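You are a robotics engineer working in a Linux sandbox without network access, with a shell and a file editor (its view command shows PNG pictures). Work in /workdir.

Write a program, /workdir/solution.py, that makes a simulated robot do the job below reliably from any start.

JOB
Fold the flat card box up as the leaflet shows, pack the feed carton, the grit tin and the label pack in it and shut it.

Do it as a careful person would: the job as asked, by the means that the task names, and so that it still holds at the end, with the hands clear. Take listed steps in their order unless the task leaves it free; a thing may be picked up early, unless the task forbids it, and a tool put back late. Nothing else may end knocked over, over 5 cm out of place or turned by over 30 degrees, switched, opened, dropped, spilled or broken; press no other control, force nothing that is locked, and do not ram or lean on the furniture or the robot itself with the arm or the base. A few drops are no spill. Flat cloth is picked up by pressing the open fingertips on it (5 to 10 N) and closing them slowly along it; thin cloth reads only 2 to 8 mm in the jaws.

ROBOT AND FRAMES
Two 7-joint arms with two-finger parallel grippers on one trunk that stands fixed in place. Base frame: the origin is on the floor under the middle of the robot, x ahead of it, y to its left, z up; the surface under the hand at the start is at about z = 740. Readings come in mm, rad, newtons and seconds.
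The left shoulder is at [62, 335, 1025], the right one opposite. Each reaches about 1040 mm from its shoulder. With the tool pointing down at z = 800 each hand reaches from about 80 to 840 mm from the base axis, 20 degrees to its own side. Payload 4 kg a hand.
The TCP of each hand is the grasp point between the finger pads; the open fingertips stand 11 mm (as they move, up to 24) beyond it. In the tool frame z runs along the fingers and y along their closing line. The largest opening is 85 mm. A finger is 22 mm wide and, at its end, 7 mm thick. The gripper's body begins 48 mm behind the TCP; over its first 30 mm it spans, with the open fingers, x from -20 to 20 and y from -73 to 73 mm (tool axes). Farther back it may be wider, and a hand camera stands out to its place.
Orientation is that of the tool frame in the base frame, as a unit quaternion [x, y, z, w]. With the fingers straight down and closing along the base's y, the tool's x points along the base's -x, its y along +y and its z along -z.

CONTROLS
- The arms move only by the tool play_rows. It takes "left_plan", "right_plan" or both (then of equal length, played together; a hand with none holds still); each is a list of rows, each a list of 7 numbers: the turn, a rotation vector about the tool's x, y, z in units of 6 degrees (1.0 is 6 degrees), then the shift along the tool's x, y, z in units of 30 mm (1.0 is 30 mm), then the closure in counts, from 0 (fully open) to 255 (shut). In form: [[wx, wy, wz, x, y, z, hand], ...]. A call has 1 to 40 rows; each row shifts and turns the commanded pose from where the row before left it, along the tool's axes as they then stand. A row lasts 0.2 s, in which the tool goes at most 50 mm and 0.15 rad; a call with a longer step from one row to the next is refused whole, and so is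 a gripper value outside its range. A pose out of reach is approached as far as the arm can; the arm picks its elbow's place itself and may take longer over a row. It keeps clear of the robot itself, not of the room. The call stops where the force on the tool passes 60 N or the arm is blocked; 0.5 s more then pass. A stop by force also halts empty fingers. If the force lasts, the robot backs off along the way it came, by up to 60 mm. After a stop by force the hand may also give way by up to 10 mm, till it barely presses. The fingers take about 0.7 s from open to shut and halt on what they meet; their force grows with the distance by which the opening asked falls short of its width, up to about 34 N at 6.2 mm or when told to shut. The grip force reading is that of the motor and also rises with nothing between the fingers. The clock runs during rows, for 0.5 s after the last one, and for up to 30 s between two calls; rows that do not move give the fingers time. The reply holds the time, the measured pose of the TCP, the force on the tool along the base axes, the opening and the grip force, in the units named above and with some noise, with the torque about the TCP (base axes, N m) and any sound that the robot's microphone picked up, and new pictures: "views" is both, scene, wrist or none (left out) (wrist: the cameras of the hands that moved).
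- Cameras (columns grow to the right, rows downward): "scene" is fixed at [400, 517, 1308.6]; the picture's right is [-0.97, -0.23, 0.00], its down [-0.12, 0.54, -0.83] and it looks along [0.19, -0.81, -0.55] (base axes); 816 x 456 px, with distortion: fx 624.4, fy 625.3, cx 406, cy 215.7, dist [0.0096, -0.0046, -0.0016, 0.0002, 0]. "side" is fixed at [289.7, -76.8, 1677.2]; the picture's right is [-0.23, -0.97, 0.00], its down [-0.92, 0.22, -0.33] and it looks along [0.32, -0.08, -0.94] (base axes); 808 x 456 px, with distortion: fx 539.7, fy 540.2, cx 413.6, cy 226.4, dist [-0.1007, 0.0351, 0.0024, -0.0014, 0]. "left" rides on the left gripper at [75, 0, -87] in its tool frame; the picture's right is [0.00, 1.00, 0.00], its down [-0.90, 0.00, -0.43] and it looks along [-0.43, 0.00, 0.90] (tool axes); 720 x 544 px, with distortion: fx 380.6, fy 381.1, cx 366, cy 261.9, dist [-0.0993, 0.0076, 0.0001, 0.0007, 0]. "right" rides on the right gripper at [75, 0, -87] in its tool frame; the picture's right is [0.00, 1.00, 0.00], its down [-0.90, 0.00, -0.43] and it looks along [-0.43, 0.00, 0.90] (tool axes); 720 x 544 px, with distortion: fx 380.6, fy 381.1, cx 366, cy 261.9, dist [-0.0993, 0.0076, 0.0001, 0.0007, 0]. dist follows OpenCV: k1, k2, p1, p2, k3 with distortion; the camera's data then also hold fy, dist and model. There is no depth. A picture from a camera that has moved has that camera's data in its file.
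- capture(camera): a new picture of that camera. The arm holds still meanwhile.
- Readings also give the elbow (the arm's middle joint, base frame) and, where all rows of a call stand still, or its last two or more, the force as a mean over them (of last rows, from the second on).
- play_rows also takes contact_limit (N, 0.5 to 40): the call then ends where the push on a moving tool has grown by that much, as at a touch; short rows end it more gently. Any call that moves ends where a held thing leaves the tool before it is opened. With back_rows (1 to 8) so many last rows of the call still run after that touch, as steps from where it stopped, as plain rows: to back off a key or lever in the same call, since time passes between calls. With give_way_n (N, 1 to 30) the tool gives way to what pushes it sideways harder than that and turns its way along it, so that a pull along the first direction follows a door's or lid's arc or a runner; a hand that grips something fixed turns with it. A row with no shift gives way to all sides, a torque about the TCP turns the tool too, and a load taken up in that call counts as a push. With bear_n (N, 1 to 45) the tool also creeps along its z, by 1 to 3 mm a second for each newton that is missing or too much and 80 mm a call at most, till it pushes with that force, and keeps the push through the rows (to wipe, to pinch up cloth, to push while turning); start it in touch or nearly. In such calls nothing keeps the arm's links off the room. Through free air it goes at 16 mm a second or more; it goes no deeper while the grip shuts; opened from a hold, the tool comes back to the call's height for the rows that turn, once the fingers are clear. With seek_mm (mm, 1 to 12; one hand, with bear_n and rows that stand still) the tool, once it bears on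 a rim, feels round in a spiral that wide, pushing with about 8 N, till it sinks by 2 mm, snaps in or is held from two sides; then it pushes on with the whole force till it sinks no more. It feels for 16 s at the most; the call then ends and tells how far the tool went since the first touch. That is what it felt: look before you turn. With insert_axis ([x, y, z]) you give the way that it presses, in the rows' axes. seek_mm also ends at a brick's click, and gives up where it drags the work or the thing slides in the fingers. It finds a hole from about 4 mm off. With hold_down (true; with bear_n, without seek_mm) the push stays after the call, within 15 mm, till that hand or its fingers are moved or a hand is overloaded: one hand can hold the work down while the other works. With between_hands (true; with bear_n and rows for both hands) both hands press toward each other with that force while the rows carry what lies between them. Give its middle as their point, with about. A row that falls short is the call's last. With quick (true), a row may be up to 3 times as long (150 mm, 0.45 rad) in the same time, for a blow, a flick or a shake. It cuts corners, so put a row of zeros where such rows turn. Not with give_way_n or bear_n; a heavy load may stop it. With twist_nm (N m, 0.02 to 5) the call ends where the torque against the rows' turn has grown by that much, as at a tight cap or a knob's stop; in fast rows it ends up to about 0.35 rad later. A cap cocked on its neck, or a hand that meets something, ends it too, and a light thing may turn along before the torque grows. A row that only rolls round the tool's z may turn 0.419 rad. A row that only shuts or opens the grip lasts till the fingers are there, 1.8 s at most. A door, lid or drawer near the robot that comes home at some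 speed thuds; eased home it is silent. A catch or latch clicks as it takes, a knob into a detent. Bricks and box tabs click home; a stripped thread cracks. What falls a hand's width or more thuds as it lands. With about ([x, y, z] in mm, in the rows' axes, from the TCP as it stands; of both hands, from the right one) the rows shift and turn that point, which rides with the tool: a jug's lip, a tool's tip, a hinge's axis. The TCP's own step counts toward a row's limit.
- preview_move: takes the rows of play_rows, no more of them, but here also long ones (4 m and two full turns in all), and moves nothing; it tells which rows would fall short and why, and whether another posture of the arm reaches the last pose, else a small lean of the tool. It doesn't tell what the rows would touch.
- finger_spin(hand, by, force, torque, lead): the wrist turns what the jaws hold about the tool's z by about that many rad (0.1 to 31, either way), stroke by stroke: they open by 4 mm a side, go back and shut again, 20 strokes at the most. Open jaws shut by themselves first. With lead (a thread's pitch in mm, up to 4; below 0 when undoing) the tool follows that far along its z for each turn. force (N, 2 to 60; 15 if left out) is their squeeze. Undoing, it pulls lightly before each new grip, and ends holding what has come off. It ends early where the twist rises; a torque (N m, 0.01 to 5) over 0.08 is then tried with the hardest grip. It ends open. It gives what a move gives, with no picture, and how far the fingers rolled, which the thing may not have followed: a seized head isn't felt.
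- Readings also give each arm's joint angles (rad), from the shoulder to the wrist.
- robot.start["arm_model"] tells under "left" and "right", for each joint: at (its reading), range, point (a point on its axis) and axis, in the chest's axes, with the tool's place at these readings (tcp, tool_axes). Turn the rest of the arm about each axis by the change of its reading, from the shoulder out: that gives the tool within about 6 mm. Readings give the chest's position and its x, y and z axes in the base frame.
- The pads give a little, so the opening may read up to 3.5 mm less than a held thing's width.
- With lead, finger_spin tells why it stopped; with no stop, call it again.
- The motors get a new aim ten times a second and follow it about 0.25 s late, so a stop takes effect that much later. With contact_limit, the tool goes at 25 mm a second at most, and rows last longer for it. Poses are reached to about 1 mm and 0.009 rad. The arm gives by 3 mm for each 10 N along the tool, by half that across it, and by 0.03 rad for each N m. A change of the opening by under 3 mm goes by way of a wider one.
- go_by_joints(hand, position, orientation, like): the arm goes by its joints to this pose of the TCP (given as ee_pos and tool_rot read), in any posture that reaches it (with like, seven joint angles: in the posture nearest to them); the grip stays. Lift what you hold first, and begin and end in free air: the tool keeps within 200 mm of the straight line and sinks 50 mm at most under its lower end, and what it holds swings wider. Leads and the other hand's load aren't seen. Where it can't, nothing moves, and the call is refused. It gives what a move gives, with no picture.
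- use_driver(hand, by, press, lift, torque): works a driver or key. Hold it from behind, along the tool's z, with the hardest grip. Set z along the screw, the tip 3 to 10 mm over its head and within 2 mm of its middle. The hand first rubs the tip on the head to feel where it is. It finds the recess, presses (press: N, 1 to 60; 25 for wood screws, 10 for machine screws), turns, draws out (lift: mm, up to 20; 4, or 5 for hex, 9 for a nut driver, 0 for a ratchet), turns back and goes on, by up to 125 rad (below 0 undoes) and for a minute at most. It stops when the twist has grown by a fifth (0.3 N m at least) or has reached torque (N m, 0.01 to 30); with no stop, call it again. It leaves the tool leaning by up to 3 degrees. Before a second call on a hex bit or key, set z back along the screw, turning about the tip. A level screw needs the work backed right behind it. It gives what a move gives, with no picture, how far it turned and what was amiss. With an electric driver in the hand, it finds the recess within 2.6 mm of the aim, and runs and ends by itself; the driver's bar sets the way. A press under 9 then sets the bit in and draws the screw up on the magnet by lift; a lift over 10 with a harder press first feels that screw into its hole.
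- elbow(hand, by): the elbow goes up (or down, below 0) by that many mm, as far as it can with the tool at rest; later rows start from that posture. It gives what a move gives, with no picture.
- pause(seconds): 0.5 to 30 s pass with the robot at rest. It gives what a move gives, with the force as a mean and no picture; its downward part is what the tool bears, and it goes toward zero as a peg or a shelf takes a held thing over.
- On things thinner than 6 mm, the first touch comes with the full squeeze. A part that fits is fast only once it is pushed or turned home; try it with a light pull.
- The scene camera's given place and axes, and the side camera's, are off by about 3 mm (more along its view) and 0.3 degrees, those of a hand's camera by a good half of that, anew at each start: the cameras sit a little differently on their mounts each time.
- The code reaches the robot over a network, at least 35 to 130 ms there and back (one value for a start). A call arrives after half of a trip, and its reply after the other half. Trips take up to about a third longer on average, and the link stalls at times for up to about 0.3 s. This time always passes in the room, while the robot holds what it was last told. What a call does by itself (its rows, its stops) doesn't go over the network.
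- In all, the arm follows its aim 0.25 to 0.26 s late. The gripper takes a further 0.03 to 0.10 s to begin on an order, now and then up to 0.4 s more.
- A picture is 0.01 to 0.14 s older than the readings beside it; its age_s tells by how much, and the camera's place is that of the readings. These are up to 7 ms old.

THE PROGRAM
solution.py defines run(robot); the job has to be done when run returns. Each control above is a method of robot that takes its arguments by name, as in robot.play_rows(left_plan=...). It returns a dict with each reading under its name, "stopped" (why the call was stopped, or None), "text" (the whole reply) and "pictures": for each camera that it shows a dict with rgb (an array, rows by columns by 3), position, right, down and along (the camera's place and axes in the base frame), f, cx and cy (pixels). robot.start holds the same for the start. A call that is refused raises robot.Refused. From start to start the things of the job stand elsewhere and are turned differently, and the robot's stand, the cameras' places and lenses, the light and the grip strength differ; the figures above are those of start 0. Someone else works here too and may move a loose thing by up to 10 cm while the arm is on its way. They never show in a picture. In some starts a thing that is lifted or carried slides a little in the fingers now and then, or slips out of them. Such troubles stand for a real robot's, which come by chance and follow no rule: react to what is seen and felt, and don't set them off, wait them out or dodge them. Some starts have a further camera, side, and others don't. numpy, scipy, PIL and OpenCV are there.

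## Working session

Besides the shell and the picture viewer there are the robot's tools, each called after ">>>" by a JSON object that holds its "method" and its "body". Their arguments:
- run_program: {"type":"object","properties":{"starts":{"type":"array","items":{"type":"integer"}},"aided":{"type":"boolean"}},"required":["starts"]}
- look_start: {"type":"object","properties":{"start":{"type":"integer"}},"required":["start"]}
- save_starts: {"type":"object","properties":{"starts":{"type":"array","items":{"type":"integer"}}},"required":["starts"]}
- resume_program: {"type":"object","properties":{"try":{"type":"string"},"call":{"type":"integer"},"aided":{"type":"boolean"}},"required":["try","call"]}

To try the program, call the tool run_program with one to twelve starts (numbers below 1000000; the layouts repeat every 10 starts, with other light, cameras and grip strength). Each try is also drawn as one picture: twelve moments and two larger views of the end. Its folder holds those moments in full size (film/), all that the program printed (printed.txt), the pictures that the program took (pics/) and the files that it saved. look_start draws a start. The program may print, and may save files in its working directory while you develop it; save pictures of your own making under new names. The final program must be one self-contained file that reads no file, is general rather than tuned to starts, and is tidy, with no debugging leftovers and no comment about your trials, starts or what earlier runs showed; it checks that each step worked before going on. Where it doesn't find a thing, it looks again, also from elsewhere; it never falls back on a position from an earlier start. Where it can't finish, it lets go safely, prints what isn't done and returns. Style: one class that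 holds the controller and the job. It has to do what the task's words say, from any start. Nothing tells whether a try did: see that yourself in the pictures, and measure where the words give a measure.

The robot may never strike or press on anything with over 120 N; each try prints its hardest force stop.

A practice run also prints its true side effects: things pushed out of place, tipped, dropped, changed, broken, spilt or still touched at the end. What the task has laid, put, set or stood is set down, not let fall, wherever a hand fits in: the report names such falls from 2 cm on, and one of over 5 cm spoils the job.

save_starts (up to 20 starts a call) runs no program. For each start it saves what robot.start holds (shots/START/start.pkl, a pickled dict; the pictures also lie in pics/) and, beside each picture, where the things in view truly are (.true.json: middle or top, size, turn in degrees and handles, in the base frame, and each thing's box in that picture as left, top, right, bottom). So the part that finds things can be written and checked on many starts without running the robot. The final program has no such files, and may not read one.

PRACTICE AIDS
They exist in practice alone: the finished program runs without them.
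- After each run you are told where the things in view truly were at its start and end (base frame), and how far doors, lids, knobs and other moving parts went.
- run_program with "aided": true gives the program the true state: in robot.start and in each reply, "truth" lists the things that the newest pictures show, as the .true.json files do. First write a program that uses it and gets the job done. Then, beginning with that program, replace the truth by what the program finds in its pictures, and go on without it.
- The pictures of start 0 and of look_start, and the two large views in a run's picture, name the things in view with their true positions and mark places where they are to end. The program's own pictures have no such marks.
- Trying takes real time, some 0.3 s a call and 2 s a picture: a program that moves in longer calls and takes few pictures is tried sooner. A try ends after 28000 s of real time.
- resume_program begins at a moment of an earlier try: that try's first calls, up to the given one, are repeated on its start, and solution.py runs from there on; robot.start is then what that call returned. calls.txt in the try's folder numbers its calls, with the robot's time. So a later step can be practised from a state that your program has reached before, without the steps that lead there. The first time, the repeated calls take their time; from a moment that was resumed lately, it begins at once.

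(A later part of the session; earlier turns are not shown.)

```bash
cd /workdir; cat src/c_eyes.py
```

```text
    # ------------------------------------------------------------------ pictures

    def make_view(self, hand, picture):
        """Takes the lens's distortion out of a picture and sorts its pixels by colour."""
        lens = np.array([[picture["f"], 0, picture["cx"]], [0, picture.get("fy", picture["f"]), picture["cy"]], [0, 0, 1]])
        pinhole = lens * [[0.9, 1, 1], [1, 0.9, 1], [1, 1, 1]]
        rgb = cv2.undistort(np.ascontiguousarray(picture["rgb"]), lens,
                            np.array(picture.get("dist", np.zeros(5)), float), None, pinhole)
        rgb = cv2.GaussianBlur(rgb.astype(np.float32), (0, 0), 0.7)
        red, green = np.moveaxis(-np.diff(np.log(rgb + 8), axis=2), 2, 0)
        light = rgb.max(axis=2)
        bluish = (red < -0.05) & (red > -0.4) & (green < 0.05) & (light > 70)
        if bluish.mean() > 0.03:
            self.table_colour[hand] = [np.median(part[bluish]) for part in (red, green, light)]
        table_red, table_green, table_light = self.table_colour[hand]
        warm = (red - table_red + green - table_green) / 0.7
        hue = red - table_red - green + table_green
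        lit = light > 0.3 * table_light
        plain = lit & (hue > -0.3) & (hue < 0.2)
        leaf = (light > 0.12 * table_light) & (hue < -0.2) & (red - table_red < 0.12)
        yellow = lit & ~leaf & (red - table_red > 0.1)
        pale = plain & (light > 0.75 * table_light)
        # Each map is +1 on its thing, -1 on what may lie round it and 0 where that can't be told.
        maps = {
            "box": np.where(plain, np.clip(2 * warm - 1, -1, 1), 0),
            "label pack": np.where(yellow, np.clip((-hue - 0.45) / 0.15, -1, 1), -1.0 * lit),
            "grit tin": np.where(lit, np.clip((hue - 0.3) / 0.15, -1, 1), 0),
            "feed carton": np.where(leaf, 1, np.where(pale, np.clip(2.2 - np.abs(warm - 0.57) / 0.12, -1, 1), -1.0 * plain)),
            "green": leaf,
        }
        # Glare pales yellow, and the blur of a picture's colours eats into it.
        _, patches = cv2.connectedComponents((lit & (warm > 0.45)).astype(np.uint8))
        share = np.bincount(patches.ravel(), maps["label pack"].ravel() > 0.5) / np.bincount(patches.ravel())
        paled = ((share[patches] > 0.2) & (patches > 0)).astype(np.uint8)
        maps["label pack"][cv2.erode(paled, np.ones((9, 9), np.uint8)) > 0] = 1
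        maps["label pack"] = cv2.dilate(maps["label pack"], cv2.getStructuringElement(cv2.MORPH_ELLIPSE, (5, 5)))
        view = {"hand": hand, "lens": pinhole, "place": np.array(picture["position"], float),
                "axes": np.array([picture["right"], picture["down"], picture["along"]], float),
                "maps": {name: values.astype(np.float32) for name, values in maps.items()}}
        if self.ground is not None:
            # Card is told by its colour only against the bare table.
            rows, columns = np.indices(light.shape)
            rays = np.dstack([columns, rows, np.ones_like(rows)]) @ np.linalg.inv(pinhole).T @ view["axes"]
            hits = view["place"] + rays * (self.state["table"] - view["place"][2]) / np.minimum(rays[..., 2:], -0.01)
            view["maps"]["box"] *= self.read_map(self.ground, hits)
        return view

    @staticmethod
    def project(view, points, state):
        """Pixels of base-frame points, with what is known of the camera's error on its mount."""
        error = np.array([state[view["hand"], i] for i in range(6)])
        local = (points - view["place"]) @ view["axes"].T - error[:3]
        local = local + np.cross(np.radians(error[3:]), local)
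        return (local @ view["lens"].T)[..., :2] / np.maximum(local[..., 2:], 10)

    @staticmethod
    def sample(values, pixels):
        pixels = pixels.astype(np.float32)
        return cv2.remap(values, pixels[..., 0], pixels[..., 1], cv2.INTER_LINEAR)

    @staticmethod
    def read_map(values, points):
        """The values of a map of the room under base-frame points."""
        cells = np.clip(np.round((points[..., :2] - MAP_CORNER) / CELL).astype(int), 0, np.array(values.shape) - 1)
        return values[cells[..., 0], cells[..., 1]]

    def from_above(self, view, name, height, cell):
        """One of a view's maps laid on a level plane; rows run along x and columns along y."""
        grid = np.meshgrid(*[np.arange(a, a + n, cell) for a, n in zip(MAP_CORNER, MAP_SIZE)], indexing="ij")
        points = np.stack([*grid, np.full_like(grid[0], self.state["table"] + height)], axis=-1)
        return self.sample(view["maps"][name], self.project(view, points, self.state))

    # ------------------------------------------------------------------ models and their fit to pictures

    def frame(self, thing="box", state=None):
        """Origin and axes of a thing. The box's axes are mirrored where its lid lies to the right."""
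        state = state or self.state
        axes = turn(Z, state[thing, "yaw"])
        if thing == "box":
            axes = axes * [self.mirror, 1, 1]
        return np.array([state[thing, "x"], state[thing, "y"], state["table"] + state[thing, "z"]]), axes

    @staticmethod
    def folded(state):
        """The corners of each panel in the box frame, with the creases at the state's angles."""
        placed, solids = {None: (np.eye(3), np.zeros(3))}, {}
        for name, (parent, crease, way, outline) in PANELS.items():
            rotation, shift = placed[parent]
            if crease is not None:
                pivot, bend = crease + CARD / 2 * Z, turn(np.cross(way, Z), state[name])
                rotation, shift = rotation @ bend, shift + rotation @ (pivot - bend @ pivot)
            placed[name] = rotation, shift
            solids[name] = np.array([(x, y, z) for z in (0, CARD) for x, y in outline]) @ rotation.T + shift
        return solids

    def solids(self, thing, state=None, as_seen=True):
        """A thing as convex solids in the base frame. The tin is known by the red disc on its top."""
        state = state or self.state
        origin, axes = self.frame(thing, state)
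        if thing == "box":
            parts = self.folded(state).values()
        elif thing == "grit tin":
            radius, levels = (19, [18]) if as_seen else (25, [0, 18])
            parts = [np.array([(radius * cos(a), radius * sin(a), z) for z in levels for a in range(0, 360, 20)])]
        else:
            parts = [(np.array(list(itertools.product((-0.5, 0.5), (-0.5, 0.5), (0, 1)))) * ITEMS[thing])]
        return [origin + part @ axes.T for part in parts]

    @staticmethod
    def cover(shape, outlines):
        """The mask of the convex hulls of some sets of pixels."""
        mask = np.zeros(shape, np.uint8)
        for pixels in outlines:
            hull = cv2.convexHull(np.round(np.clip(pixels, -5000, 5000) * 8).astype(np.int32))
            cv2.fillConvexPoly(mask, hull, 1, shift=3)
        return mask

    def edge_matches(self, thing, view, span):
        """Looks across the model's outline for the thing's edge, up to span pixels away.

        Gives the corners that each point lies between, its share of the second, the outward
        normal and the way to the edge; and how many points the picture speaks against.
        """
        values = view["maps"][thing]
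        outlines = [self.project(view, part, self.state) for part in self.solids(thing)]
        corners, found, first = np.vstack(outlines), [], 0
        for pixels in outlines:
            hull = cv2.convexHull(pixels.astype(np.float32), returnPoints=False).ravel()
            for a, b in zip(hull, np.roll(hull, -1)):
                along = pixels[b] - pixels[a]
                count = int(min(np.linalg.norm(along), 600) / 5 + 0.7)
                normal = np.array([along[1], -along[0]]) / max(np.linalg.norm(along), 1e-6)
                found += [(first + a, first + b, (i + 0.5) / count, *normal) for i in range(count)]
            first += len(pixels)
        found = np.array(found).reshape(-1, 5)
        if not len(found):
            return np.zeros((0, 6)), 0
        share, normals = found[:, 2:3], found[:, 3:]
        points = corners[found[:, 0].astype(int)] * (1 - share) + corners[found[:, 1].astype(int)] * share
        line = points[:, None] + np.arange(-span - 5, span + 6)[:, None] * normals[:, None]
        middle = span + 5
        outer = self.sample(self.cover(values.shape, outlines), line[:, middle + 2:middle + 8]).max(axis=1) == 0
        windows = np.lib.stride_tricks.sliding_window_view(self.sample(values, line), 11, axis=1)
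        inside, outside = windows[..., :3].mean(axis=2), windows[..., 8:].mean(axis=2)
        steep = windows[..., 2:5].mean(axis=2) - windows[..., 6:9].mean(axis=2)
        score = np.where((inside > 0.35) & (outside < -0.35), steep - 0.02 * np.abs(np.arange(-span, span + 1)), -9)
        rows, best = np.arange(len(found)), score.argmax(axis=1)
        high, low = inside[rows, best], outside[rows, best]
        level = np.clip((windows[rows, best, 3:8] - low[:, None]) / np.maximum(high - low, 0.1)[:, None], 0, 1)
        good = outer & (score[rows, best] > 0.6)
        against = outer & ~good & ((inside[:, span] < -0.6) | (outside[:, span] > 0.8))
        return np.column_stack([found, best - span + level.sum(axis=1) - 2.5])[good], against.sum()

    def fit(self, thing, views, free=None, spans=(12, 6, 3, 3)):
        """Fits a thing's place, and the free values within their given spreads, to its outline.

        Gives the share of the visible outline that agrees.
        """
        spreads = {(thing, "x"): 20, (thing, "y"): 20, (thing, "yaw"): 10, **(free or {})}
        keys, scale = list(spreads), np.array(list(spreads.values()), float)
        start = np.array([self.state[key] for key in keys])
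        for span in spans:
            states = [self.state] + [{**self.state, key: self.state[key] + 0.05} for key in keys]
            models = [np.vstack(self.solids(thing, state)) for state in states]
            slopes, misses, against = [], [], 0
            for view in views:
                matches, wrong = self.edge_matches(thing, view, span)
                pixels = np.array([self.project(view, model, state) for model, state in zip(models, states)])
                moved, share = (pixels[1:] - pixels[0]) / 0.05, matches[:, 2:3]
                moved = moved[:, matches[:, 0].astype(int)] * (1 - share) + moved[:, matches[:, 1].astype(int)] * share
                slopes.append((moved * matches[:, 3:5]).sum(axis=2).T)
                misses.append(matches[:, 5])
                against += wrong
            slopes, misses = np.vstack(slopes), np.concatenate(misses)
            if len(misses) < (40 if thing == "box" else 10):
                return 0.0
            values, step = np.array([self.state[key] for key in keys]), np.zeros(len(keys))
            for _ in range(4):
                weights = 0.2 / (1 + ((misses - slopes @ step) / (span / 3)) ** 2)
                step = np.linalg.solve(slopes.T @ (slopes * weights[:, None]) + np.diag(scale ** -2),
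                                       slopes.T @ (misses * weights) + (start - values) / scale ** 2)
            self.state.update(zip(keys, values + step))
        return float((np.abs(misses - slopes @ step) < (2.5 if thing == "box" else 3.5)).sum() / (len(misses) + against))

    def search(self, thing, views, turns, within=None):
        """Slides and turns the thing's outline over the table and leaves it where it matches best."""
        cell, band, half, height = (4, 4, 90, CARD) if thing == "box" else (1.5, 5, 50, ITEMS[thing][2])
        height += self.state[thing, "z"]
        maps = np.array([self.from_above(view, thing, height, cell) for view in views])
        seen = np.pad(maps.sum(axis=0) / np.maximum((maps != 0).sum(axis=0), 1), half).astype(np.float32)
        allowed = np.ones(maps.shape[1:], bool)
        if thing == "feed carton":
            green = np.max([self.from_above(view, "green", height, cell) for view in views], axis=0)
            allowed = cv2.blur(green, (55, 55)) > 0.01
        origin, lens, best = self.frame(thing)[0], views[0]["place"], (-1.0, None, None)
        if within:
            rows, columns = np.indices(allowed.shape) * cell + (MAP_CORNER - origin[:2])[:, None, None]
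            allowed &= np.hypot(rows, columns) < within
        for yaw in self.state[thing, "yaw"] + np.array(turns):
            outlines = []
            for part in self.solids(thing, {**self.state, (thing, "yaw"): yaw}):
                if within:
                    part = lens + (part - lens) * (lens[2] - origin[2] - height) / (lens[2] - part[:, 2:])
                outlines.append(((part - origin)[:, :2] / cell + half)[:, ::-1])
            mask = self.cover((2 * half + 1,) * 2, outlines)
            disc = cv2.getStructuringElement(cv2.MORPH_ELLIPSE, (2 * band + 1,) * 2)
            inside, ring = mask - 0.7 * cv2.erode(mask, disc), cv2.dilate(mask, disc) - mask
            pattern = (inside / inside.sum() - ring / ring.sum()).astype(np.float32) / 2
            scores = np.where(allowed, cv2.matchTemplate(seen, pattern, cv2.TM_CCORR), -1)
            if scores.max() > best[0]:
                best = scores.max(), MAP_CORNER + cell * np.array(np.unravel_index(scores.argmax(), scores.shape)), yaw
        if best[0] < (0.3 if thing == "box" else 0.4):
            return 0.0
        self.state.update({(thing, "x"): best[1][0], (thing, "y"): best[1][1], (thing, "yaw"): best[2]})
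        return float(best[0])

    def scan(self, view, panels, angles):
        """Sets creases to the angle at which the box's outline covers most card and least table."""
        values, expected = view["maps"]["box"], self.state[panels[0]]

        def agreement(angle):
            state = {**self.state, **dict.fromkeys(panels, angle)}
            mask = self.cover(values.shape, [self.project(view, part, state) for part in self.solids("box", state)])
            return values[mask > 0].sum() - abs(angle - expected)

        self.state.update(dict.fromkeys(panels, float(max(angles, key=agreement))))
```

```bash
cd /workdir; cat src/d_look.py
```

```text
    # ------------------------------------------------------------------ looking

    def view(self, hand):
        return self.make_view(hand, self.robot.capture(camera=hand)["pictures"][hand])

    def view_from(self, hand, pose, height=170):
        if np.linalg.norm(self.here(hand).tip - pose.tip) > 8:
            self.travel(hand, pose, height)
        return self.view(hand)

    def overlook(self, hand, ahead, aside):
        """The pose, so far ahead of the robot and to the hand's own side, that shows the whole depth of the table."""
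        origin, axes = self.frame()
        tip = point(ahead, np.sign(SHOULDERS[hand][1]) * aside, self.state["table"] + 271)
        return Pose((tip - origin) @ axes, down(0, 36) @ axes, X @ axes)

    def survey(self):
        """Turns both cameras forward, finds the blank and the things, and maps the table."""
        views = [self.make_view(hand, self.robot.start["pictures"][hand]) for hand in HANDS]
        for spot in OVERLOOKS:
            for hand in sorted(HANDS, key=lambda each: -abs(self.measured(each)[0][1])):
                position, rotation, _ = self.to_base(self.overlook(hand, *spot))
                self.note(self.robot.go_by_joints(hand=hand, position=position.tolist(), like=POSTURE,
                                                  orientation=Rotation.from_matrix(rotation).as_quat().tolist()))
                self.aim[hand] = position, rotation
                self.set_gap(hand, 0)
            views += [self.view(hand) for hand in HANDS]
            if self.search("box", views[-2:], range(0, 360, 4)) and self.fit("box", views[-2:]) > 0.7:
                break
        else:
            raise Setback("the flat box isn't in sight")
        if cos(self.state["box", "yaw"]) < 0:
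            self.mirror, self.front, self.back = -1, "left", "right"
        for thing in ITEMS:
            if not self.locate(thing, views[-2:]):
                self.find(thing)
        self.map_table(views)
        self.calibrate(views)

    def map_table(self, views):
        """Maps where the table is bare, and how high what stands on or beside it may be."""
        maps = np.array([self.from_above(view, "box", 0, CELL) for view in views])
        bare = ((maps < -0.5).any(axis=0)).astype(np.uint8)
        bare = cv2.morphologyEx(bare, cv2.MORPH_OPEN, np.ones((5, 5), np.uint8))
        _, labels, sizes, _ = cv2.connectedComponentsWithStats(bare)
        bare = np.isin(labels, 1 + np.flatnonzero(sizes[1:, cv2.CC_STAT_AREA] > 0.1 * sizes[1:, cv2.CC_STAT_AREA].max()))
        top = self.cover(bare.shape, [np.argwhere(bare)[:, ::-1]]) > 0
        loose = self.cover(bare.shape, [self.on_map(part) for thing in ["box", *self.found]
                                        for part in self.solids(thing, as_seen=False)])
        self.ground = top & (bare | (cv2.dilate(loose, np.ones((17, 17), np.uint8)) > 0))
        self.ground = cv2.morphologyEx(self.ground.astype(np.uint8), cv2.MORPH_CLOSE, np.ones((9, 9), np.uint8)) > 0
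        # Before the table there is nothing. What hides it from some place on may lean back from there.
        rows = np.arange(len(top))[:, None]
        last_bare = np.maximum.accumulate(np.where(self.ground, rows, -1), axis=0)
        leaning = np.where(last_bare < 0, 45, np.minimum(1.7 * CELL * (rows - last_bare) + 8, 250))
        self.relief = np.where(self.ground | (rows < np.flatnonzero(top.any(axis=1))[0] + 15), 0, leaning)

    def calibrate(self, views):
        """Feels the table's height, and fits the cameras' errors to all views of the flat blank."""
        hand = max(HANDS, key=lambda each: self.spare_reach(each, Pose(point(0, 0, 0))))
        self.park(self.front, self.back)
        self.look(hand)
        self.travel(hand, Pose(30 * Z))
        if not self.move(hand, Pose(-25 * Z), contact_limit=4):
            raise Setback("no table under the blank")
        self.bear(hand, 8)
        self.state["table"] += self.here(hand).tip[2] - CARD
        views = views + [self.view_from(each, self.lookout(each)) for each in (hand, *set(HANDS) - {hand})]
        self.find_box(views[-1])
        state, steady = dict(self.state), []
        for view in views:
            if self.fit("box", [view]) > 0.8 and np.linalg.norm(self.frame()[0] - self.frame("box", state)[0]) < 7:
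                steady.append(view)
            self.state = dict(state)
        errors = {(each, i): 1.5 if i < 3 else 0.18 for each in HANDS for i in range(6)}
        if steady:
            self.fit("box", steady, errors)

    def find_box(self, view, *creases):
        """Fits the box to a view, and measures the named creases anew.

        Where the fit is poor, it allows for a box that has been moved, and for the creases worked last.
        """
        self.worked = [panels for panels in creases or self.worked if panels not in self.locked]
        before, best = dict(self.state), (0.75, None)
        for plan in ("fit", "scan fit scan fit scan", "fit fit scan", "search fit scan")[bool(creases):]:
            for action in plan.split():
                if action == "search":
                    self.search("box", [view], range(-48, 49, 4), within=160)
                elif action == "fit":
                    self.fit("box", [view], spans=(12, 6))
                else:
                    for panels in self.worked:
                        self.scan(view, panels.split("+"), range(0, 112, 3))
            bent = {name: 3 for name in PANELS if self.state[name] > 8 and "ear" not in name and name not in self.locked}
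            quality = self.fit("box", [view], bent, spans=(6, 3, 3))
            best = (quality, self.state) if quality > best[0] + 0.02 else best
            self.state = dict(before)
            if quality > 0.93:
                break
        self.state = best[1] or before
        return best[1] is not None

    def look(self, hand, *creases):
        """Measures the box's place, and the named creases, with a hand's camera."""
        for shift in (0 * X, point(70, 0, 50), point(-40, 0, 90)):
            view = self.view_from(hand, shifted(self.lookout(hand), shift))
            if self.find_box(view, *creases):
                return view
        raise Setback("the box can't be made out")

    def locate(self, thing, views, within=None):
        """Finds a thing to pack in the views; its place stays as it was where they don't show it."""
        before = dict(self.state)
        turns = [0] if thing == "grit tin" else range(-90, 90, 10)
        if self.search(thing, views, turns, within) and self.fit(thing, views, spans=(8, 4, 3)) > 0.55:
            self.found.add(thing)
            return True
        self.state = before
        return False

    def find(self, thing):
        """Looks all over the table for a thing."""
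        for spot, hand in itertools.product(OVERLOOKS, HANDS):
            self.park(*set(HANDS) - {hand})
            if self.locate(thing, [self.view_from(hand, self.overlook(hand, *spot))]):
                return
        raise Setback(f"the {thing} isn't in sight")

    # ------------------------------------------------------------------ room and reach

    @staticmethod
    def on_map(points):
        """Base-frame points as pixels of a map of the room."""
        return ((points[:, :2] - MAP_CORNER) / CELL)[:, ::-1]

    def heights(self, things, margin):
        """The map of heights over the table, with some things on it and all grown by a margin."""
        heights = self.relief.astype(np.float32)
        for thing in things:
            for part in self.solids(thing, as_seen=False):
                top = part[:, 2].max() - self.state["table"]
                heights = np.maximum(heights, top * self.cover(heights.shape, [self.on_map(part)]))
        size = 2 * round(margin / CELL) + 1
        return cv2.dilate(heights.astype(np.float32), cv2.getStructuringElement(cv2.MORPH_ELLIPSE, (size, size)))

    def placed(self, points, places=None):
        """Box-frame points in the base frame, for each of some places (x, y, yaw) of the box."""
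        if places is None:
            origin, axes = self.frame()
            return origin + points @ axes.T
        (x, y, yaw), (across, along, up) = places.T[..., None], (points * [self.mirror, 1, 1]).T
        return np.stack(np.broadcast_arrays(x + across * cos(yaw) - along * sin(yaw),
                                            y + across * sin(yaw) + along * cos(yaw), self.state["table"] + up), axis=-1)

    def spare_reach(self, hand, pose, places=None):
        """How much farther out or in a hand's wrist could go than a pose takes it."""
        wrist = self.placed((pose.tip - TIP_TO_WRIST * unit(pose.along))[None], places)[..., 0, :]
        stretch = np.linalg.norm(wrist - SHOULDERS[hand], axis=-1)
        return np.min([LONGEST_ARM - stretch, stretch - SHORTEST_ARM, wrist[..., 0] - NEAREST_WRIST], axis=0)

    def is_clear(self, points, heights, places=None):
        return (self.read_map(heights, self.placed(points, places)) <= np.maximum(points[:, 2], 0)).all(axis=-1)

    def stage_fits(self, stage, places, heights):
        """For each place of the box, the least spare reach in a stage; below 0 where it can't be done."""
        spare = np.full(len(places), 60.0)
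        for role, pose in STAGE_POSES[stage]:
            hands = {"front": [self.front], "back": [self.back], "either": HANDS}[role]
            spare = np.minimum(spare, np.max([self.spare_reach(hand, pose, places) for hand in hands], axis=0))
            points = gripper_points(pose)
            clear = self.is_clear(points[::3], heights, places) & self.is_clear(points[:4], heights, places)
            if pose.tip[2] < CARD:
                clear &= self.read_map(self.ground, self.placed(points[:4], places)).all(axis=-1)
            spare[~clear] = -100
        return spare

    def choose_place(self, stage):
        """A place for the box that suits this stage and as many later ones as can be, or None to stay."""
        now = np.array([self.state["box", key] for key in ("x", "y", "yaw")])
        square = 180 * round(now[2] / 180)
        places = np.array([now, *itertools.product(range(440, 700, 10), range(-280, 281, 14), range(square - 24, square + 25, 6))])
        outline = np.vstack([np.linspace(part, np.roll(part, 1, axis=0), 5).reshape(-1, 3)
                             for part in self.folded(self.state).values()])
        outline = np.unique(np.round(outline[:, :2] / 12), axis=0) * 12 @ np.eye(2, 3)
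        stages = list(STAGE_POSES)[list(STAGE_POSES).index(stage):]
        if self.stage_fits(stage, places[:1], self.heights(self.found, 4))[0] >= 0:
            return None
        for margin in (16, 10, 4):
            heights = self.heights(self.found, margin)
            able = places[self.stage_fits(stage, places, heights) >= 0]
            able = able[self.read_map(self.ground, self.placed(point(-75, 0, 0)[None], able))[:, 0]]
            able = able[self.is_clear(outline, heights, able)]
            on_the_way = self.heights(self.found, 0)
            for share in (0.25, 0.5, 0.75):
                able = able[self.is_clear(outline, on_the_way, now + share * (able - now))]
            if len(able):
                spare = np.minimum.accumulate([self.stage_fits(each, able, heights) for each in stages])
                merit = np.where(spare >= 0, 100 + spare, 0).sum(axis=0) - np.abs(able[:, 2] - square)
                return able[np.argmax(merit - 0.05 * np.linalg.norm(able - now, axis=1))]
        return None
```

```bash
cd /workdir; cat src/e_fold.py
```

```text
    # ------------------------------------------------------------------ ways to work card

    def make_room(self, stage):
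        """Slides the box by its near side to where the stage can be done."""
        for _ in range(3):
            place = self.choose_place(stage)
            if place is None:
                return
            there = {**self.state, ("box", "x"): place[0], ("box", "y"): place[1], ("box", "yaw"): place[2]}
            pose = Pose(point(-82, 0, 27), down(), Y, 34)
            hand = max(HANDS, key=lambda each: min(self.spare_reach(each, pose), self.spare_reach(each, pose, place[None])[0]))
            pose = pose._replace(camera=Y if hand == self.back else -Y)
            self.let_go()
            self.park(*HANDS)
            self.look(hand)
            self.travel(hand, shifted(pose, 40 * Z))
            self.move(hand, pose, step=15)
            self.set_gap(hand, 0)
            try:
                self.follow(hand, [self.to_base(pose._replace(gap=0), there)], step=14, carrying=True)
                self.state = there
            finally:
                self.set_gap(hand, pose.gap)
            self.look(hand)
            self.park(*HANDS)

    @staticmethod
    def face_at(spot, out, along, camera):
        """The pose of shut fingers whose narrow side, turned away from out, has its end at the spot."""
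        return Pose(spot + 11 * np.sign(camera @ out) * tool_axes(along, camera)[:, 0], along, camera)

    def lift_edge(self, hand, crease, out, width, along, camera, clear=0):
        """Raises a flat panel: the fingers press against its edge and carry it up by friction."""
        lean = turn(np.cross(Z, out), 1.8)
        edge = (crease + width * out) * [1, 1, 0]

        def at(spot):
            return self.face_at(spot, out, lean @ along, lean @ camera)

        self.travel(hand, at(edge + (6 + clear) * out + 22 * Z))
        aim = edge + 5 * out + 0.5 * Z
        self.move(hand, at(edge + (6 + clear) * out + 4 * Z), at(edge + 6 * out + 4 * Z), at(aim), step=15)
        while self.force(hand)[2] < 2.5 and aim[2] > -4:
            aim = aim - 1.5 * Z
            self.move(hand, at(aim))
        for slack in (5, 0, 0, 0, 0):
            push, offset = self.force(hand) @ out, (self.here(hand).tip - at(edge).tip) @ out
            if push > 13.5 or offset < -6:
                break
            aim = aim - out * min(14, 0.9 * (15 - push) + slack)
            self.move(hand, at(aim), step=4)
        offset = (self.here(hand).tip - at(edge).tip) @ out
        preload = offset - (aim - edge) @ out
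        arc = [edge + (offset - width + (width - preload) * cos(a)) * out + (width - 0.4 * preload) * sin(a) * Z
               for a in (0, 1, 2, 3.5, 5, 7, 9, 12, *range(15, 56, 4))]
        self.move(hand, *map(at, arc), step=10)
        self.move(hand, at(edge + (6 + clear / 2) * out + arc[-1][2] * Z), step=10)

    def raise_panel(self, hand, panel, *how):
        """Lifts a panel's edge, unless it is seen to stand high enough for the fingers to get behind it."""
        self.look(hand, panel)
        if self.state[panel] < 40:
            self.lift_edge(hand, *how)
            self.state[panel] = 25

    def overbend(self, hand, crease, out, width, along, camera, start, top, dwell=0):
        """Pushes a raised panel over past its angle, since card springs back, and eases it back."""
        def at(angle, away=0):
            if angle <= 90:
                spot = crease + ((width - 3) * cos(angle) + 1.5 * sin(angle) + away) * out
                spot[2] = max(3, crease[2] + width * sin(angle) - 12)
            else:
                spot = crease + (width - 10) * (cos(angle) * out + sin(angle) * Z) + 1.5 * (sin(angle) * out - cos(angle) * Z)
            return self.face_at(spot, out, along, camera)

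        self.travel(hand, shifted(at(start, 10), 30 * Z), 80)
        self.move(hand, at(start, 10), *map(at, np.arange(start + 20, top, 10)), at(top), at(top), step=20)
        if dwell:
            self.note(self.robot.pause(seconds=dwell))
        self.move(hand, *map(at, np.arange(top, 49, -6)), at(50, 10), step=20)

    @staticmethod
    def jaws_at(outer, gap, lean):
        """The pose of jaws that close in the Y-Z plane, by the tip of the finger toward -Y."""
        return Pose(np.array(outer, float) + gap / 2 * ray(lean), down(lean), X, gap)

    @staticmethod
    def jaws_between(outer, inner):
        """The pose of jaws whose fingertips are at two points of a Y-Z plane."""
        span = np.array(inner, float) - outer
        return Pose(outer + span / 2, point(0, span[2], -span[1]), X, np.linalg.norm(span))

    # ------------------------------------------------------------------ folding

    def hold_floor(self, hand):
        end = 1 if hand == self.back else -1
        if not self.holder or self.holder[0] != hand:
            self.let_go()
            self.park(*HANDS)
            self.look(hand)
            self.hold(hand, point(0, 45 * end, CARD), -45 * end, 38)

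    def fold_side(self, name):
        side, out = name + " side", X if name == "far" else -X
        if name == "far":
            self.make_room("far side")
        ends = {self.front: 1, self.back: -1}
        hand = max(ends, key=lambda each: min(40, self.spare_reach(each, Pose(147 * out + 45 * ends[each] * Y, down(10 * ends[each])))))
        end, along = ends[hand], down(10 * ends[hand])
        self.hold_floor(self.back if hand == self.front else self.front)
        self.raise_panel(hand, side, 81.5 * out + point(0, 45 * end, 1.5), out, 48.5, along, X)
        if self.state[side] < 81:
            self.overbend(hand, 81.5 * out + point(0, -10 * end, 1.5), out, 48.5, along, X,
                          max(0, self.state[side] - 25), 150, 20)
            self.state[side] = 86
            self.look(hand, side)
        if self.state[side] < 81:
            raise Setback(f"it stands at {self.state[side]:.0f} degrees only")

    def fold_ear(self, name, place):
        """Wraps an ear round the end of its side: one finger stays on the side, one sweeps the ear."""
        ear, sign, end = f"{name} {place} ear", 1 if name == "far" else -1, 1 if place == "back" else -1
        self.make_room(place + " ears")
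        if place == "front":
            hand, top = self.front, 150
            self.hold_floor(self.back)
        else:
            hand, top = self.back, 170
            self.hold_front_wall(45, 15)
        self.look(hand)

        def at(angle, gap=None, away=0):
            gap = gap or np.interp(angle, [60, 90, 135, 150, 170], [66, 54, 31, 22, 10])
            slope, half = 84 + 5 * angle / 170, angle / 2
            up, inward = point(sign * cos(slope), 0, sin(slope)), point(-sign * sin(slope), 0, cos(slope))
            middle = inward * cos(half) - end * Y * sin(half)
            radius = (gap / 2 - 1.5 * sin(half)) / cos(half) if angle < 165 else 36
            corner = point(81.5 * sign, 68.5 * end, 1.5) + 16 * up
            return Pose(corner + middle * (radius * sin(half) - 1.5 * cos(half) - 11 - away), -up, -sign * middle, gap)

        sweep = [angle for angle in (*range(0, 151, 15), 160, 170) if angle <= top]
        start, leave = at(0, away=20), at(75, away=6)._replace(gap=68)
        self.travel(hand, shifted(start, -53 * start.along))
        self.move(hand, start, step=20)
        if self.move(hand, *map(at, sweep[:7]), contact_limit=7):
            self.move(hand, start, start, start, step=15)
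            raise Setback("it catches on the wall")
        self.move(hand, *map(at, sweep[7:]), *[at(top)] * 5, step=20)
        self.move(hand, *map(at, sweep[:4:-1]), leave, shifted(leave, -63 * leave.along), step=20)
        self.state[ear] = 0.6 * (top - 13)
        self.look(hand, ear)
        if self.state[ear] < 50:
            raise Setback("it still sticks out")

    def fold_inner_wall(self):
        hand, crease = self.front, point(0, -127, 1.5)
        self.make_room("front wall")
        self.hold_floor(self.back)
        self.raise_panel(hand, "inner wall", crease, -Y, 46.5, -Z, -Y)
        self.overbend(hand, crease + 1.5 * Z, -Y, 46.5, -Z, -Y, 0, 160)
        self.state.update({"wall top": 6, "inner wall": 74})
        self.look(hand, "inner wall")
        if self.state["wall top"] + self.state["inner wall"] < 50:
            raise Setback("it lies too flat")

    def fold_front_wall(self):
        """Stands the front wall up, rolls the inner wall over the ears and locks its tabs."""
        hand = self.front
        self.hold_floor(self.back)
        self.look(hand, "front wall")
        if self.state["front wall"] < 14:
            self.lift_edge(hand, point(0, -71.5, 1.5), -Y, 57, -Z, -Y, clear=25)
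            self.state["front wall"] = 25
            self.look(hand, "front wall")
        if self.state["front wall"] < 14:
            raise Setback("it lies too flat")
        if self.state["front wall"] < 80 or self.clicks < 2:
            self.clicks = 0
            self.roll_over(hand)
            for pinch in (8, 7.5, 8.6):
                self.press_tabs(hand, pinch)
                if self.clicks >= 2:
                    break
                self.pinch_low(hand)
            self.move(hand, *[self.here(hand)._replace(gap=35)] * 3, shifted(self.here(hand), 70 * Z)._replace(gap=35))
        self.state.update(DOUBLE_WALL if self.clicks >= 2 else {"front wall": 52, "wall top": 35, "inner wall": 76})
        self.look(hand, "front wall")
        if self.state["front wall"] < 80 or self.clicks < 2:
            raise Setback("its tabs haven't clicked home")
        self.state.update(DOUBLE_WALL)
        self.locked = set(DOUBLE_WALL)

    def roll_over(self, hand):
        """One finger stands the front wall up; the other then draws the inner wall down against it."""
        self.travel(hand, self.jaws_at((0, -160, 50), 85, 52))
        rising = [(0, -71.5 - 29 * cos(a) - 1.5 * sin(a) + a / 22.5, 1.5 + 29 * sin(a) - 1.5 * cos(a)) for a in (35, 50, 65, 80, 90)]
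        self.move(hand, *[self.jaws_at(spot, 85, 52) for spot in ((0, -135, 14), (0, -118, 12))], step=30)
        self.move(hand, *[self.jaws_at(spot, 85, 52) for spot in rising], step=5)
        rolling = [self.jaws_at((0, -69, 29), gap, 52) for gap in (75, 65, 58)]
        rolling += [self.jaws_between(point(0, -69, 28), point(0, -66.5 + 29 * cos(a) + 1.5 * sin(a), 57 - 29 * sin(a) + 1.5 * cos(a)))
                    for a in (-15, 0, *range(10, 71, 10))]
        self.move(hand, *[pose for pose in rolling for _ in range(2)], step=15)
        self.move(hand, *[self.jaws_at((0, -74, 28), gap, 0) for gap in (14, 14, 8, 8, 8)])

    def pinch_low(self, hand):
        """Pinches the foot of the inner wall against the front wall."""
        self.move(hand, *[self.jaws_at((0, y, z), gap, 0) for y, z, gap in ((-76, 32, 22), (-74, 32, 30), (-74, 24, 34), (-74, 12, 34))], step=15)
        self.move(hand, *[self.jaws_at((0, -73.5, 15.4 - gap / 10), gap, 0) for gap in (28, 24, 20, 16, 12, 8, 0) for _ in range(3)])
        self.move(hand, *[self.jaws_at((0, -74, z), 14, 0) for z in (15.4, 15.4, 15.4, 22)])

    def press_tabs(self, hand, pinch):
        """With the double wall between the jaws, leans the hand over till its palm bears on the wall's top."""
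        def at(height, tilt=55, gap=14, y=-67.0):
            return Pose(point(0.2 * (tilt - 55) + 11 * cos(tilt), y, height + 11 * sin(tilt)), down(0, tilt), X, gap)

        self.move(hand, *[at(20, tilt) for tilt in (15, 30, 45, 55)], at(14))
        self.set_gap(hand, pinch)
        for height in (11, 7, 3, *range(0, -16, -2)):
            self.move(hand, at(height, gap=pinch, y=-67.5))
            if self.force(hand)[2] > 48 or self.clicks >= 2:
                break
        self.set_gap(hand, 20)
        self.move(hand, at(22, y=-68.3, gap=20), step=10)

    def hold_front_wall(self, lean, force):
        if self.holder != (self.front, force):
            self.let_go()
            self.park(*HANDS)
            self.look(self.front)
            self.hold(self.front, point(0, -64.5, WALL_TOP), lean, force)

    def hold_lid(self):
        self.make_room("wings")
        if self.holder != (self.front, 38):
            self.let_go()
            self.park(*HANDS)
            self.look(self.front)
            self.hold(self.front, point(0, 160, CARD), 22, 38)

    def fold_wing(self, name):
        wing, out, hand = name + " wing", X if name == "far" else -X, self.back
        self.hold_lid()
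        crease = 77 * out + point(0, 210, 1.5)
        self.raise_panel(hand, wing, crease, out, 41, down(-10), X)
        self.overbend(hand, crease, out, 41, down(-10), X, np.clip(self.state[wing] - 25, 0, 50), 165, 3)
        self.state[wing] = 96
        self.look(hand, wing)
        if self.state[wing] < 88:
            raise Setback(f"it stands at {self.state[wing]:.0f} degrees only")

    def fold_flap(self):
        hand, crease = self.back, point(0, 253.5, 1.5)
        self.hold_lid()
        self.raise_panel(hand, "flap", crease, Y, 41, -Z, Y)
        self.overbend(hand, crease, Y, 41, -Z, Y, 0, 116)
        self.state["flap"] = 58
        self.look(hand, "flap")
        if self.state["flap"] < 40:
            raise Setback(f"it stands at {self.state['flap']:.0f} degrees only")
```

```bash
cd /workdir; cat src/f_pack.py src/g_shut.py src/h_job.py; cat dev/harness.py
```

```text
    # ------------------------------------------------------------------ packing

    @staticmethod
    def gripping(foot, heading, pitch, roll, gap):
        """The pose of jaws round a thing that lies along a heading, as low as their lean allows."""
        along = down(roll, pitch) @ np.array([heading, np.cross(Z, heading), Z])
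        return Pose(foot + (1.5 + 11 * abs(sin(pitch)) + (gap / 2 + 7) * abs(sin(roll))) * Z, along, heading, gap)

    def taking(self, thing, grasp, slack):
        """The pose round a thing where it lies, with the jaws so much wider than it."""
        (origin, axes), (foot, turned) = self.frame(), self.frame(thing)
        heading = turn(Z, grasp.spin) @ turned[:, 0]
        return self.gripping((foot - origin) @ axes, heading @ axes, grasp.pitch, grasp.roll, ITEMS[thing][1] + slack)

    def putting(self, thing, grasp, slack):
        """The pose round a thing where it is let go in the box. By the tin, the jaws turn clear of the label pack."""
        x, y = SPOTS[thing]
        heading = turn(Z, -10 if thing == "grit tin" else 0) @ X
        return self.gripping(point(x, max(y, FINGER_ROOM), CARD), heading, grasp.pitch, grasp.roll / 2, ITEMS[thing][1] + slack)

    def choose_grasp(self, thing):
        """The most upright grasp that has room at the thing and reaches both the thing and the box."""
        is_round = thing == "grit tin"
        grasps = itertools.product(HANDS, range(0, 360, 15 if is_round else 180),
                                   range(-20, 21 if is_round else 31, 5), [0] if is_round else range(-20, 21, 4))
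        options, heights = [], {margin: self.heights(["box", *self.found - {thing}], margin) for margin in (2, 8)}
        for grasp in itertools.starmap(Grasp, grasps):
            take, put = self.taking(thing, grasp, SLACK), self.putting(thing, grasp, 0)
            spare = min(self.spare_reach(grasp.hand, shifted(pose, lift * Z)) for pose in (take, put) for lift in (0, CARRY))
            if take.camera[0] > -0.5 and spare > -8:
                across = abs(self.state[thing, "y"] - SHOULDERS[grasp.hand][1])
                awkward = abs(grasp.pitch) + 3 * abs(grasp.roll) - 15 * take.camera[0] + across / 20
                options += [(awkward - min(spare, 15) - 3 * margin, margin, grasp) for margin in heights]
        for _, margin, grasp in sorted(options):
            if self.is_clear(gripper_points(self.taking(thing, grasp, SLACK)) + 2 * Z, heights[margin]):
                return grasp
        return None

    def hover(self, thing):
        """Brings a hand over a thing, following it where it has been moved, and gives the grasp."""
        just_found = False
        for _ in range(5):
            grasp = self.choose_grasp(thing)
            if not grasp:
                self.make_room("packing")
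            else:
                take = self.taking(thing, grasp, SLACK)
                self.park(*set(HANDS) - {grasp.hand})
                view = self.view_from(grasp.hand, shifted(take, -80 * take.along), 130)
                if self.locate(thing, [view], 140) or just_found:
                    seen, just_found = self.taking(thing, grasp, SLACK), False
                    if np.linalg.norm(seen.tip - take.tip) < 12 and seen.camera @ take.camera > cos(12):
                        return grasp
                    continue
            self.find(thing)
            just_found = True
        raise Setback("no hand gets round it")

    def pick_up(self, thing, grasp):
        hand, width = grasp.hand, ITEMS[thing][1]
        take = self.taking(thing, grasp, SLACK)
        self.move(hand, shifted(take, -28 * take.along))
        if self.move(hand, take, contact_limit=5):
            if self.here(hand).tip[2] > take.tip[2] + 6:
                raise Setback("the fingers came down on something")
            self.state[thing, "z"] += self.here(hand).tip[2] - take.tip[2] + 2
        self.move(hand, *[self.taking(thing, grasp, 4)] * 2)
        self.set_gap(hand, width - 7)
        if not width - 5 < self.reading[hand + "_finger_gap"] < width + 6:
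            raise Setback("the jaws haven't got it")

    def set_down(self, thing, grasp):
        """Carries the held thing over its spot, allows for how it sits in the jaws, and lowers it till it touches."""
        hand, (origin, axes) = grasp.hand, self.frame()
        take, put = self.taking(thing, grasp, -7), self.putting(thing, grasp, -7)
        grip = put.tip[2] - CARD
        self.move(hand, shifted(take, CARRY * Z), shifted(take, CARRY * Z + (put.tip - take.tip) * [0.3, 0.3, 0]), step=25, carrying=True)
        target = put
        for _ in range(3):
            self.move(hand, shifted(target, CARRY * Z), step=25, carrying=True)
            held, heading = origin + axes @ (self.here(hand).tip - grip * Z), axes @ put.camera
            target = shifted(put, -self.seat(thing, self.view(hand), held, heading) @ axes)
            self.move(hand, shifted(target, CARRY * Z), shifted(target, 26 * Z), step=20, carrying=True)
            self.move(hand, shifted(target, -8 * Z), contact_limit=3, carrying=True)
            if self.here(hand).tip[2] < target.tip[2] + 11:
                break
        self.place_model(thing, origin + axes @ (put.tip - grip * Z), axes @ put.camera)
        rest = shifted(self.here(hand), 0.5 * Z)._replace(gap=ITEMS[thing][1] + 10)
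        self.move(hand, rest, rest, rest, shifted(rest, -28 * rest.along), step=15)

    def seat(self, thing, view, foot, heading):
        """How far the held thing sits from where it should in the jaws, as far as a view shows."""
        best, offset = 0.5, np.zeros(3)
        for slip in (0, -9, 9, -18, 18):
            self.place_model(thing, foot + slip * heading, heading)
            quality = self.fit(thing, [view], spans=(24, 12, 6, 3))
            if quality > best + 0.05:
                best, offset = quality, self.frame(thing)[0] - foot
        return offset

    def place_model(self, thing, foot, heading):
        values = *(foot - self.state["table"] * Z), np.degrees(np.arctan2(heading[1], heading[0]))
        self.state.update(zip(((thing, key) for key in ("x", "y", "z", "yaw")), values))

    def push_to_spot(self, thing, grasp):
        """Pushes a thing toward the front wall with the back of the shut fingers."""
        behind = shifted(self.putting(thing, grasp._replace(roll=0), 0)._replace(gap=0), (ITEMS[thing][1] / 2 + 13) * Y + 1.5 * Z)
        start = shifted(behind, 5 * Y)
        self.move(grasp.hand, *[shifted(start, -28 * start.along)] * 3)
        self.move(grasp.hand, start, shifted(behind, (SPOTS[thing][1] - FINGER_ROOM) * Y), contact_limit=6)
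        self.move(grasp.hand, shifted(self.here(grasp.hand), 5 * Y), shifted(behind, -50 * behind.along), step=20)

    def lies_inside(self, thing):
        """Looks whether a thing lies in the box, near its spot and clear of the flap's way."""
        self.park(*HANDS)
        view, before = self.look(self.back), dict(self.state)
        origin, axes = self.frame()
        self.place_model(thing, origin + CARD * Z, axes[:, 0])
        if not self.locate(thing, [view], 85):
            self.state = before
            return False
        self.found.discard(thing)
        corners = (self.solids(thing, as_seen=False)[0] - origin) @ axes
        return (np.abs(corners[:, 0]).max() < 74 and corners[:, 1].min() > -58
                and np.linalg.norm(corners.mean(axis=0)[:2] - SPOTS[thing]) < 12)

    def pack(self, thing):
        self.let_go()
        if self.lies_inside(thing):
            return
        grasp = self.hover(thing)
        self.pick_up(thing, grasp)
        try:
            self.set_down(thing, grasp)
        except Setback:
            if self.reading[grasp.hand + "_finger_gap"] > ITEMS[thing][1] - 5:
                self.move(grasp.hand, shifted(self.here(grasp.hand), -self.here(grasp.hand).tip[2] * Z), contact_limit=3)
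            self.state[thing, "z"] = 0
            raise
        if SPOTS[thing][1] < FINGER_ROOM:
            self.push_to_spot(thing, grasp)
        if not self.lies_inside(thing):
            raise Setback("it doesn't lie at its spot")

    # ------------------------------------------------------------------ shutting

    def raise_lid(self):
        """Swings lid and back wall up by the flap, so that they stay high enough to reach under."""
        hand = self.back
        self.make_room("lid")
        self.hold_front_wall(62, 20)
        self.look(hand, "back wall", "flap")
        start, flap = self.state["back wall"], self.state["flap"]

        def at(wall, bend, distance=19, gap=0):
            spot, normal = on_lid(wall, 0, distance, bend)
            return Pose(spot - CARD / 2 * normal, -ray(wall + bend), X, gap)

        self.travel(hand, at(start, flap, 90, 30), 150)
        self.move(hand, at(start, flap, 19, 30), step=25)
        self.set_gap(hand, 0)
        self.move(hand, *[shifted(at(wall, flap - wall / 3), ray(wall)) for wall in np.linspace(start + 5, 80, 10)], step=20)
        self.note(self.robot.pause(seconds=10))
        self.move(hand, *[at(wall, flap - wall / 3 + 0.3 * (80 - wall)) for wall in (70, 60, 45)], step=20)
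        self.set_gap(hand, 30)
        self.move(hand, at(45, flap - 5, 90, 30), step=20)
        self.state["back wall"] = 34
        self.look(hand, "back wall")
        if self.state["back wall"] < 24:
            raise Setback("it lies too flat")

    @staticmethod
    def leaning_on(spot, normal, lean):
        """The pose of shut fingers that touch a surface with that edge of their tips which is nearest to it."""
        return Pose(spot + 7 * np.tanh(4 * ray(lean) @ normal) * ray(lean), down(lean))

    def swing_lid_over(self):
        """Pushes back wall and lid over from behind, and frees the front hand."""
        self.hold_front_wall(62, 20)
        self.travel(self.back, Pose(point(0, 280, 45), down(-60)), 200)
        self.state.update({"back wall": 50, "lid": 38})
        way = ((14, 0, 60), (25, 0, 64), (35, 0, 66), (45, 0, 66), (55, 0, 65), (65, 3, 62), (75, 10, 60),
               (82, 20, 55), (86, 32, 55), (88, 45, 55), (89, 56, 55))
        self.move(self.back, *[self.leaning_on(*on_lid(wall, lid, 92), -lean) for wall, lid, lean in way], step=15)
        self.holder = None
        self.move(self.front, self.here(self.front), Pose(point(0, -72, 64), down(62)), Pose(point(0, -100, 66), down(62)), step=12)
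        self.move(self.back, self.leaning_on(*on_lid(90, 63, 92), -55), step=15)

    def tuck_flap(self):
        """Takes lid and flap between the jaws, bends the flap in, and leads it down behind the front wall."""
        def on_top(lid, from_edge=18):
            return on_lid(90, lid, 133 - from_edge)[0] + 3 * Y

        def astride(lid, flap, from_edge=18, down_flap=26):
            return self.jaws_between(on_lid(90, lid, down_flap, flap)[0] + 3 * Y, on_top(lid, from_edge))

        def work(*poses):
            self.move(self.front, *[pose for pose in poses for _ in range(2)], step=8)

        first = shifted(astride(63, 45), -3 * Y)
        self.move(self.front, Pose(point(0, -115, 90), down(50)), Pose(point(0, -90, 150), down(15), X, first.gap))
        self.move(self.front, *[shifted(first, point(0, -5, 25))] * 2, first, step=15)
        self.move(self.back, *[Pose(point(0, y, z), down(-50)) for y, z in ((10, 125), (95, 100), (92, 40))])
        self.move(self.back, self.leaning_on(point(0, 71, 40), Y, -50), step=6)
        work(*[shifted(astride(63, flap), -3 * Y) for flap in (60, 72)], *[astride(63, flap) for flap in range(84, 121, 12)])
        work(astride(66, 122), astride(69, 122), astride(72, 120, 19, 24), astride(75, 114, 20, 21), astride(78, 106, 21, 18))
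        work(*[self.jaws_between(point(0, y, z), on_top(78, 22)) for y, z in ((-70, 60), (-80, 56))])
        for lid in (81, 85, 88, 90.5):
            work(self.jaws_between(point(0, -80, 56 - 1.2 * (lid - 77)), on_top(lid, 24)))
            if lid < 90 and self.force(self.front)[2] > 7:
                raise Setback("the flap has come down on the front wall")
        clear = shifted(self.here(self.front), 3 * Z)._replace(gap=65)
        self.move(self.front, clear, clear, clear, shifted(clear, 40 * Z), step=15)
        self.move(self.back, Pose(point(0, 100, 50), down(-45)), Pose(point(0, 130, 150), down(-45)))

    def shut_lid(self):
        self.swing_lid_over()
        self.tuck_flap()
        self.park(*HANDS)
        self.state.update({"back wall": 90, "lid": 90, "flap": 90})
        self.look(self.front, "back wall+lid", "lid")
        if self.state["back wall"] + self.state["lid"] < 168:
            self.state["flap"] = 58
            raise Setback("it has sprung open")

    # ------------------------------------------------------------------ the job

    def steps(self):
        """The job's steps in their order: what each does, its method and that method's arguments."""
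        steps = [("finding the box and the things", self.survey)]
        steps += [(f"folding the {name} side", self.fold_side, name) for name in ("near", "far")]
        steps += [(f"folding the {name} front ear", self.fold_ear, name, "front") for name in ("near", "far")]
        steps += [("folding the inner wall", self.fold_inner_wall), ("locking the front wall", self.fold_front_wall)]
        steps += [(f"folding the {name} back ear", self.fold_ear, name, "back") for name in ("near", "far")]
        steps += [(f"folding the {name} wing", self.fold_wing, name) for name in ("far", "near")]
        steps += [("folding the lid's flap", self.fold_flap)]
        steps += [(f"packing the {thing}", self.pack, thing) for thing in ITEMS]
        return steps + [("raising the lid", self.raise_lid), ("shutting the lid", self.shut_lid)]

    def attempt(self, name, method, *arguments):
        """Tries a step a few times, taking the hands away after each setback."""
        for _ in range(4):
            try:
                method(*arguments)
                return True
            except (Setback, self.robot.Refused) as setback:
                print(f"Setback in {name}: {setback}")
                self.retreat()
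        return False

    def run(self):
        steps = self.steps()
        while steps and self.attempt(*steps[0]):
            steps.pop(0)
        print("Not done: " + "; ".join(step[0] for step in steps) if steps else "The box is folded, packed and shut.")


def run(robot):
    BoxPacker(robot).run()


# ---------------------------------------------------------------- DEV HARNESS
import pickle, base64, zlib, time, traceback
np.set_printoptions(precision=1, suppress=True, linewidth=220)
class Spy:
    def __init__(s, r): s._r=r; s.start=r.start; s.Refused=r.Refused; s.n=0; s.truth={}; s.log=open('log.txt','w'); s.take(r.start); s.t=0
    def take(s, r):
        for t in r.get('truth') or []: s.truth[t['name']]=t
    def __getattr__(s, k):
        f=getattr(s._r,k)
        def g(**kw):
            s.n+=1; r=f(**kw); s.take(r); s.t=r.get('t',s.t)
            for l in r['text'].split('\n'):
                if l and not l.startswith(('stops so far','t:','left_','right_','chest','left joints','right joints')) and k!='capture': s.say('   !',l[:160])
            return r
        return g
    def say(s,*a): print(s.n,*a,file=s.log,flush=True)
PEEK=('set_down',)
class Dev(BoxPacker):
    def tname(s,p):
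        p=p.replace('near','left' if s.mirror>0 else 'right').replace('far','right' if s.mirror>0 else 'left').replace('wing','lid wing')
        return 'flat card box '+('lid flap' if p=='flap' else p)
    def report(s,tag):
        T=s.robot.truth; S=s.state; out=''
        if 'flat card box' in T:
            t=T['flat card box']; e=(s.frame()[0]-t['centre'])@s.frame()[1]
            out+=f" err {e[0]:.1f} {e[1]:.1f} yaw {(S['box','yaw']-t['yaw']+180)%360-180:.1f}"
        for p in PANELS:
            t=T.get(s.tname(p),{}).get('now')
            if S[p]>3 or (t or 0)>3: out+=f" {''.join(w[0] for w in p.split())}{'l' if p=='flap' else ''}={S[p]:.0f}"+(f"/{t:.0f}" if t is not None else '')
        s.robot.say(tag,np.array([S['box',k] for k in ('x','y','yaw')]),out)
    def fit(s,*a,**k):
        s.q=super().fit(*a,**k); return s.q
    def find_box(s,v,*c):
        r=super().find_box(v,*c); s.report(f"look {v['hand'][0]} {c} {r} q{s.q:.2f}"); return r
    def locate(s,thing,*a,**k):
        s.q=-1; r=super().locate(thing,*a,**k); S=s.state; t=s.robot.truth.get(thing)
        s.robot.say('locate',thing,r,f'q{s.q:.2f}',np.array([S[thing,k] for k in ('x','y','z','yaw')]),t and (t['centre'],t['yaw'],t.get('tilt')),(s.frame(thing)[0]-s.frame()[0])@s.frame()[1]); return r
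    def follow(s,hand,goals,*a,**k):
        import sys
        f=sys._getframe(1)
        while f.f_code.co_name in ('move','follow','set_gap'): f=f.f_back
        try: return super().follow(hand,goals,*a,**k)
        finally:
            if goals:
                o=[h for h in HANDS if h!=hand][0]
                s.robot.say(f"  {f.f_code.co_name} {hand[0]} tip{s.here(hand).tip} d{(s.measured(hand)[0]-goals[-1][0])@s.frame()[1]} F{s.force(hand)} g{s.reading[hand+'_finger_gap']}"+(f" oF{s.force(o)}" if s.holder and s.holder[0]==o else ''))
                if f.f_code.co_name in PEEK and s.robot.truth: s.peek(f.f_code.co_name)
    def peek(s,who):
        old=s.robot.truth; s.robot.truth={}; s.robot.capture(camera='side' if 'side' in s.robot.start['pictures'] else 'scene'); T=s.robot.truth; s.robot.truth={**old,**T}; O,A=s.frame()
        out=''
        for p in (('front wall','wall top','inner wall') if 'wall' in who or who in('press_tabs','pinch_low') else ('back wall','lid','flap') if who in('raise_lid','swing_lid_over','tuck_flap','work') else ()):
            out+=f" {p[0]}={T.get(s.tname(p),{}).get('now')}"
        for n in ['flat card box']+([] if out else list(ITEMS)):
            if n in T: out+=f" {n[:2]}{(np.array(T[n]['centre'])-O)@A} y{(T[n]['yaw']-s.state['box','yaw']+90)%180-90:.0f} t{T[n].get('tilt')}"
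        s.robot.say('        truth',out)
    def choose_grasp(s,thing):
        g=super().choose_grasp(thing); s.robot.say('grasp',g); return g
    def seat(s,*a):
        o=super().seat(*a); s.robot.say('inhand',o@s.frame()[1]); return o
    def choose_place(s,stage):
        p=super().choose_place(stage)
        s.robot.say('place',stage,p); return p
    def attempt(s,name,method,*a):
        d={k:v for k,v in s.__dict__.items() if k not in('robot','reading')}
        open(f'state_{s.robot.n:04d}.txt','w').write(base64.b64encode(zlib.compress(pickle.dumps((name,d)))).decode())
        s.robot.say('=====',name,f'{s.robot.t:.0f}s')
        r=super().attempt(name,method,*a); s.report('end')
        if name.startswith('finding'): s.robot.say('cal',s.state['table'],[np.array([s.state[h,i]*(1 if i<3 else 10) for i in range(6)]) for h in HANDS]); cv2.imwrite('relief.png',np.dstack([s.ground*255,np.clip(s.heights(['box',*s.found],0)*3,0,255),s.relief]).astype(np.uint8))
        return r
    def retreat(s):
        s.robot.say('RETREAT',traceback.format_exc()[-200:].split('\n')[-2]); print('  at call',s.robot.n); super().retreat()
    def steps(s):
        st=super().steps(); names=[x[0] for x in st]
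        a=names.index(s.first) if getattr(s,'first',None) else 0
        b=[i for i,n in enumerate(names) if UNTIL and UNTIL in n]
        return st[a:b[0]+1 if b else None]
def run(robot):
    d=Dev(Spy(robot))
    if STATE:
        name,dd=pickle.loads(zlib.decompress(base64.b64decode(STATE))); d.__dict__.update(dd); d.first=name
    t=time.process_time()
    w=time.time(); d.run(); print('calls',d.robot.n,'t',d.robot.t,'cpu',round(time.process_time()-t),'wall',round(time.time()-w))
```

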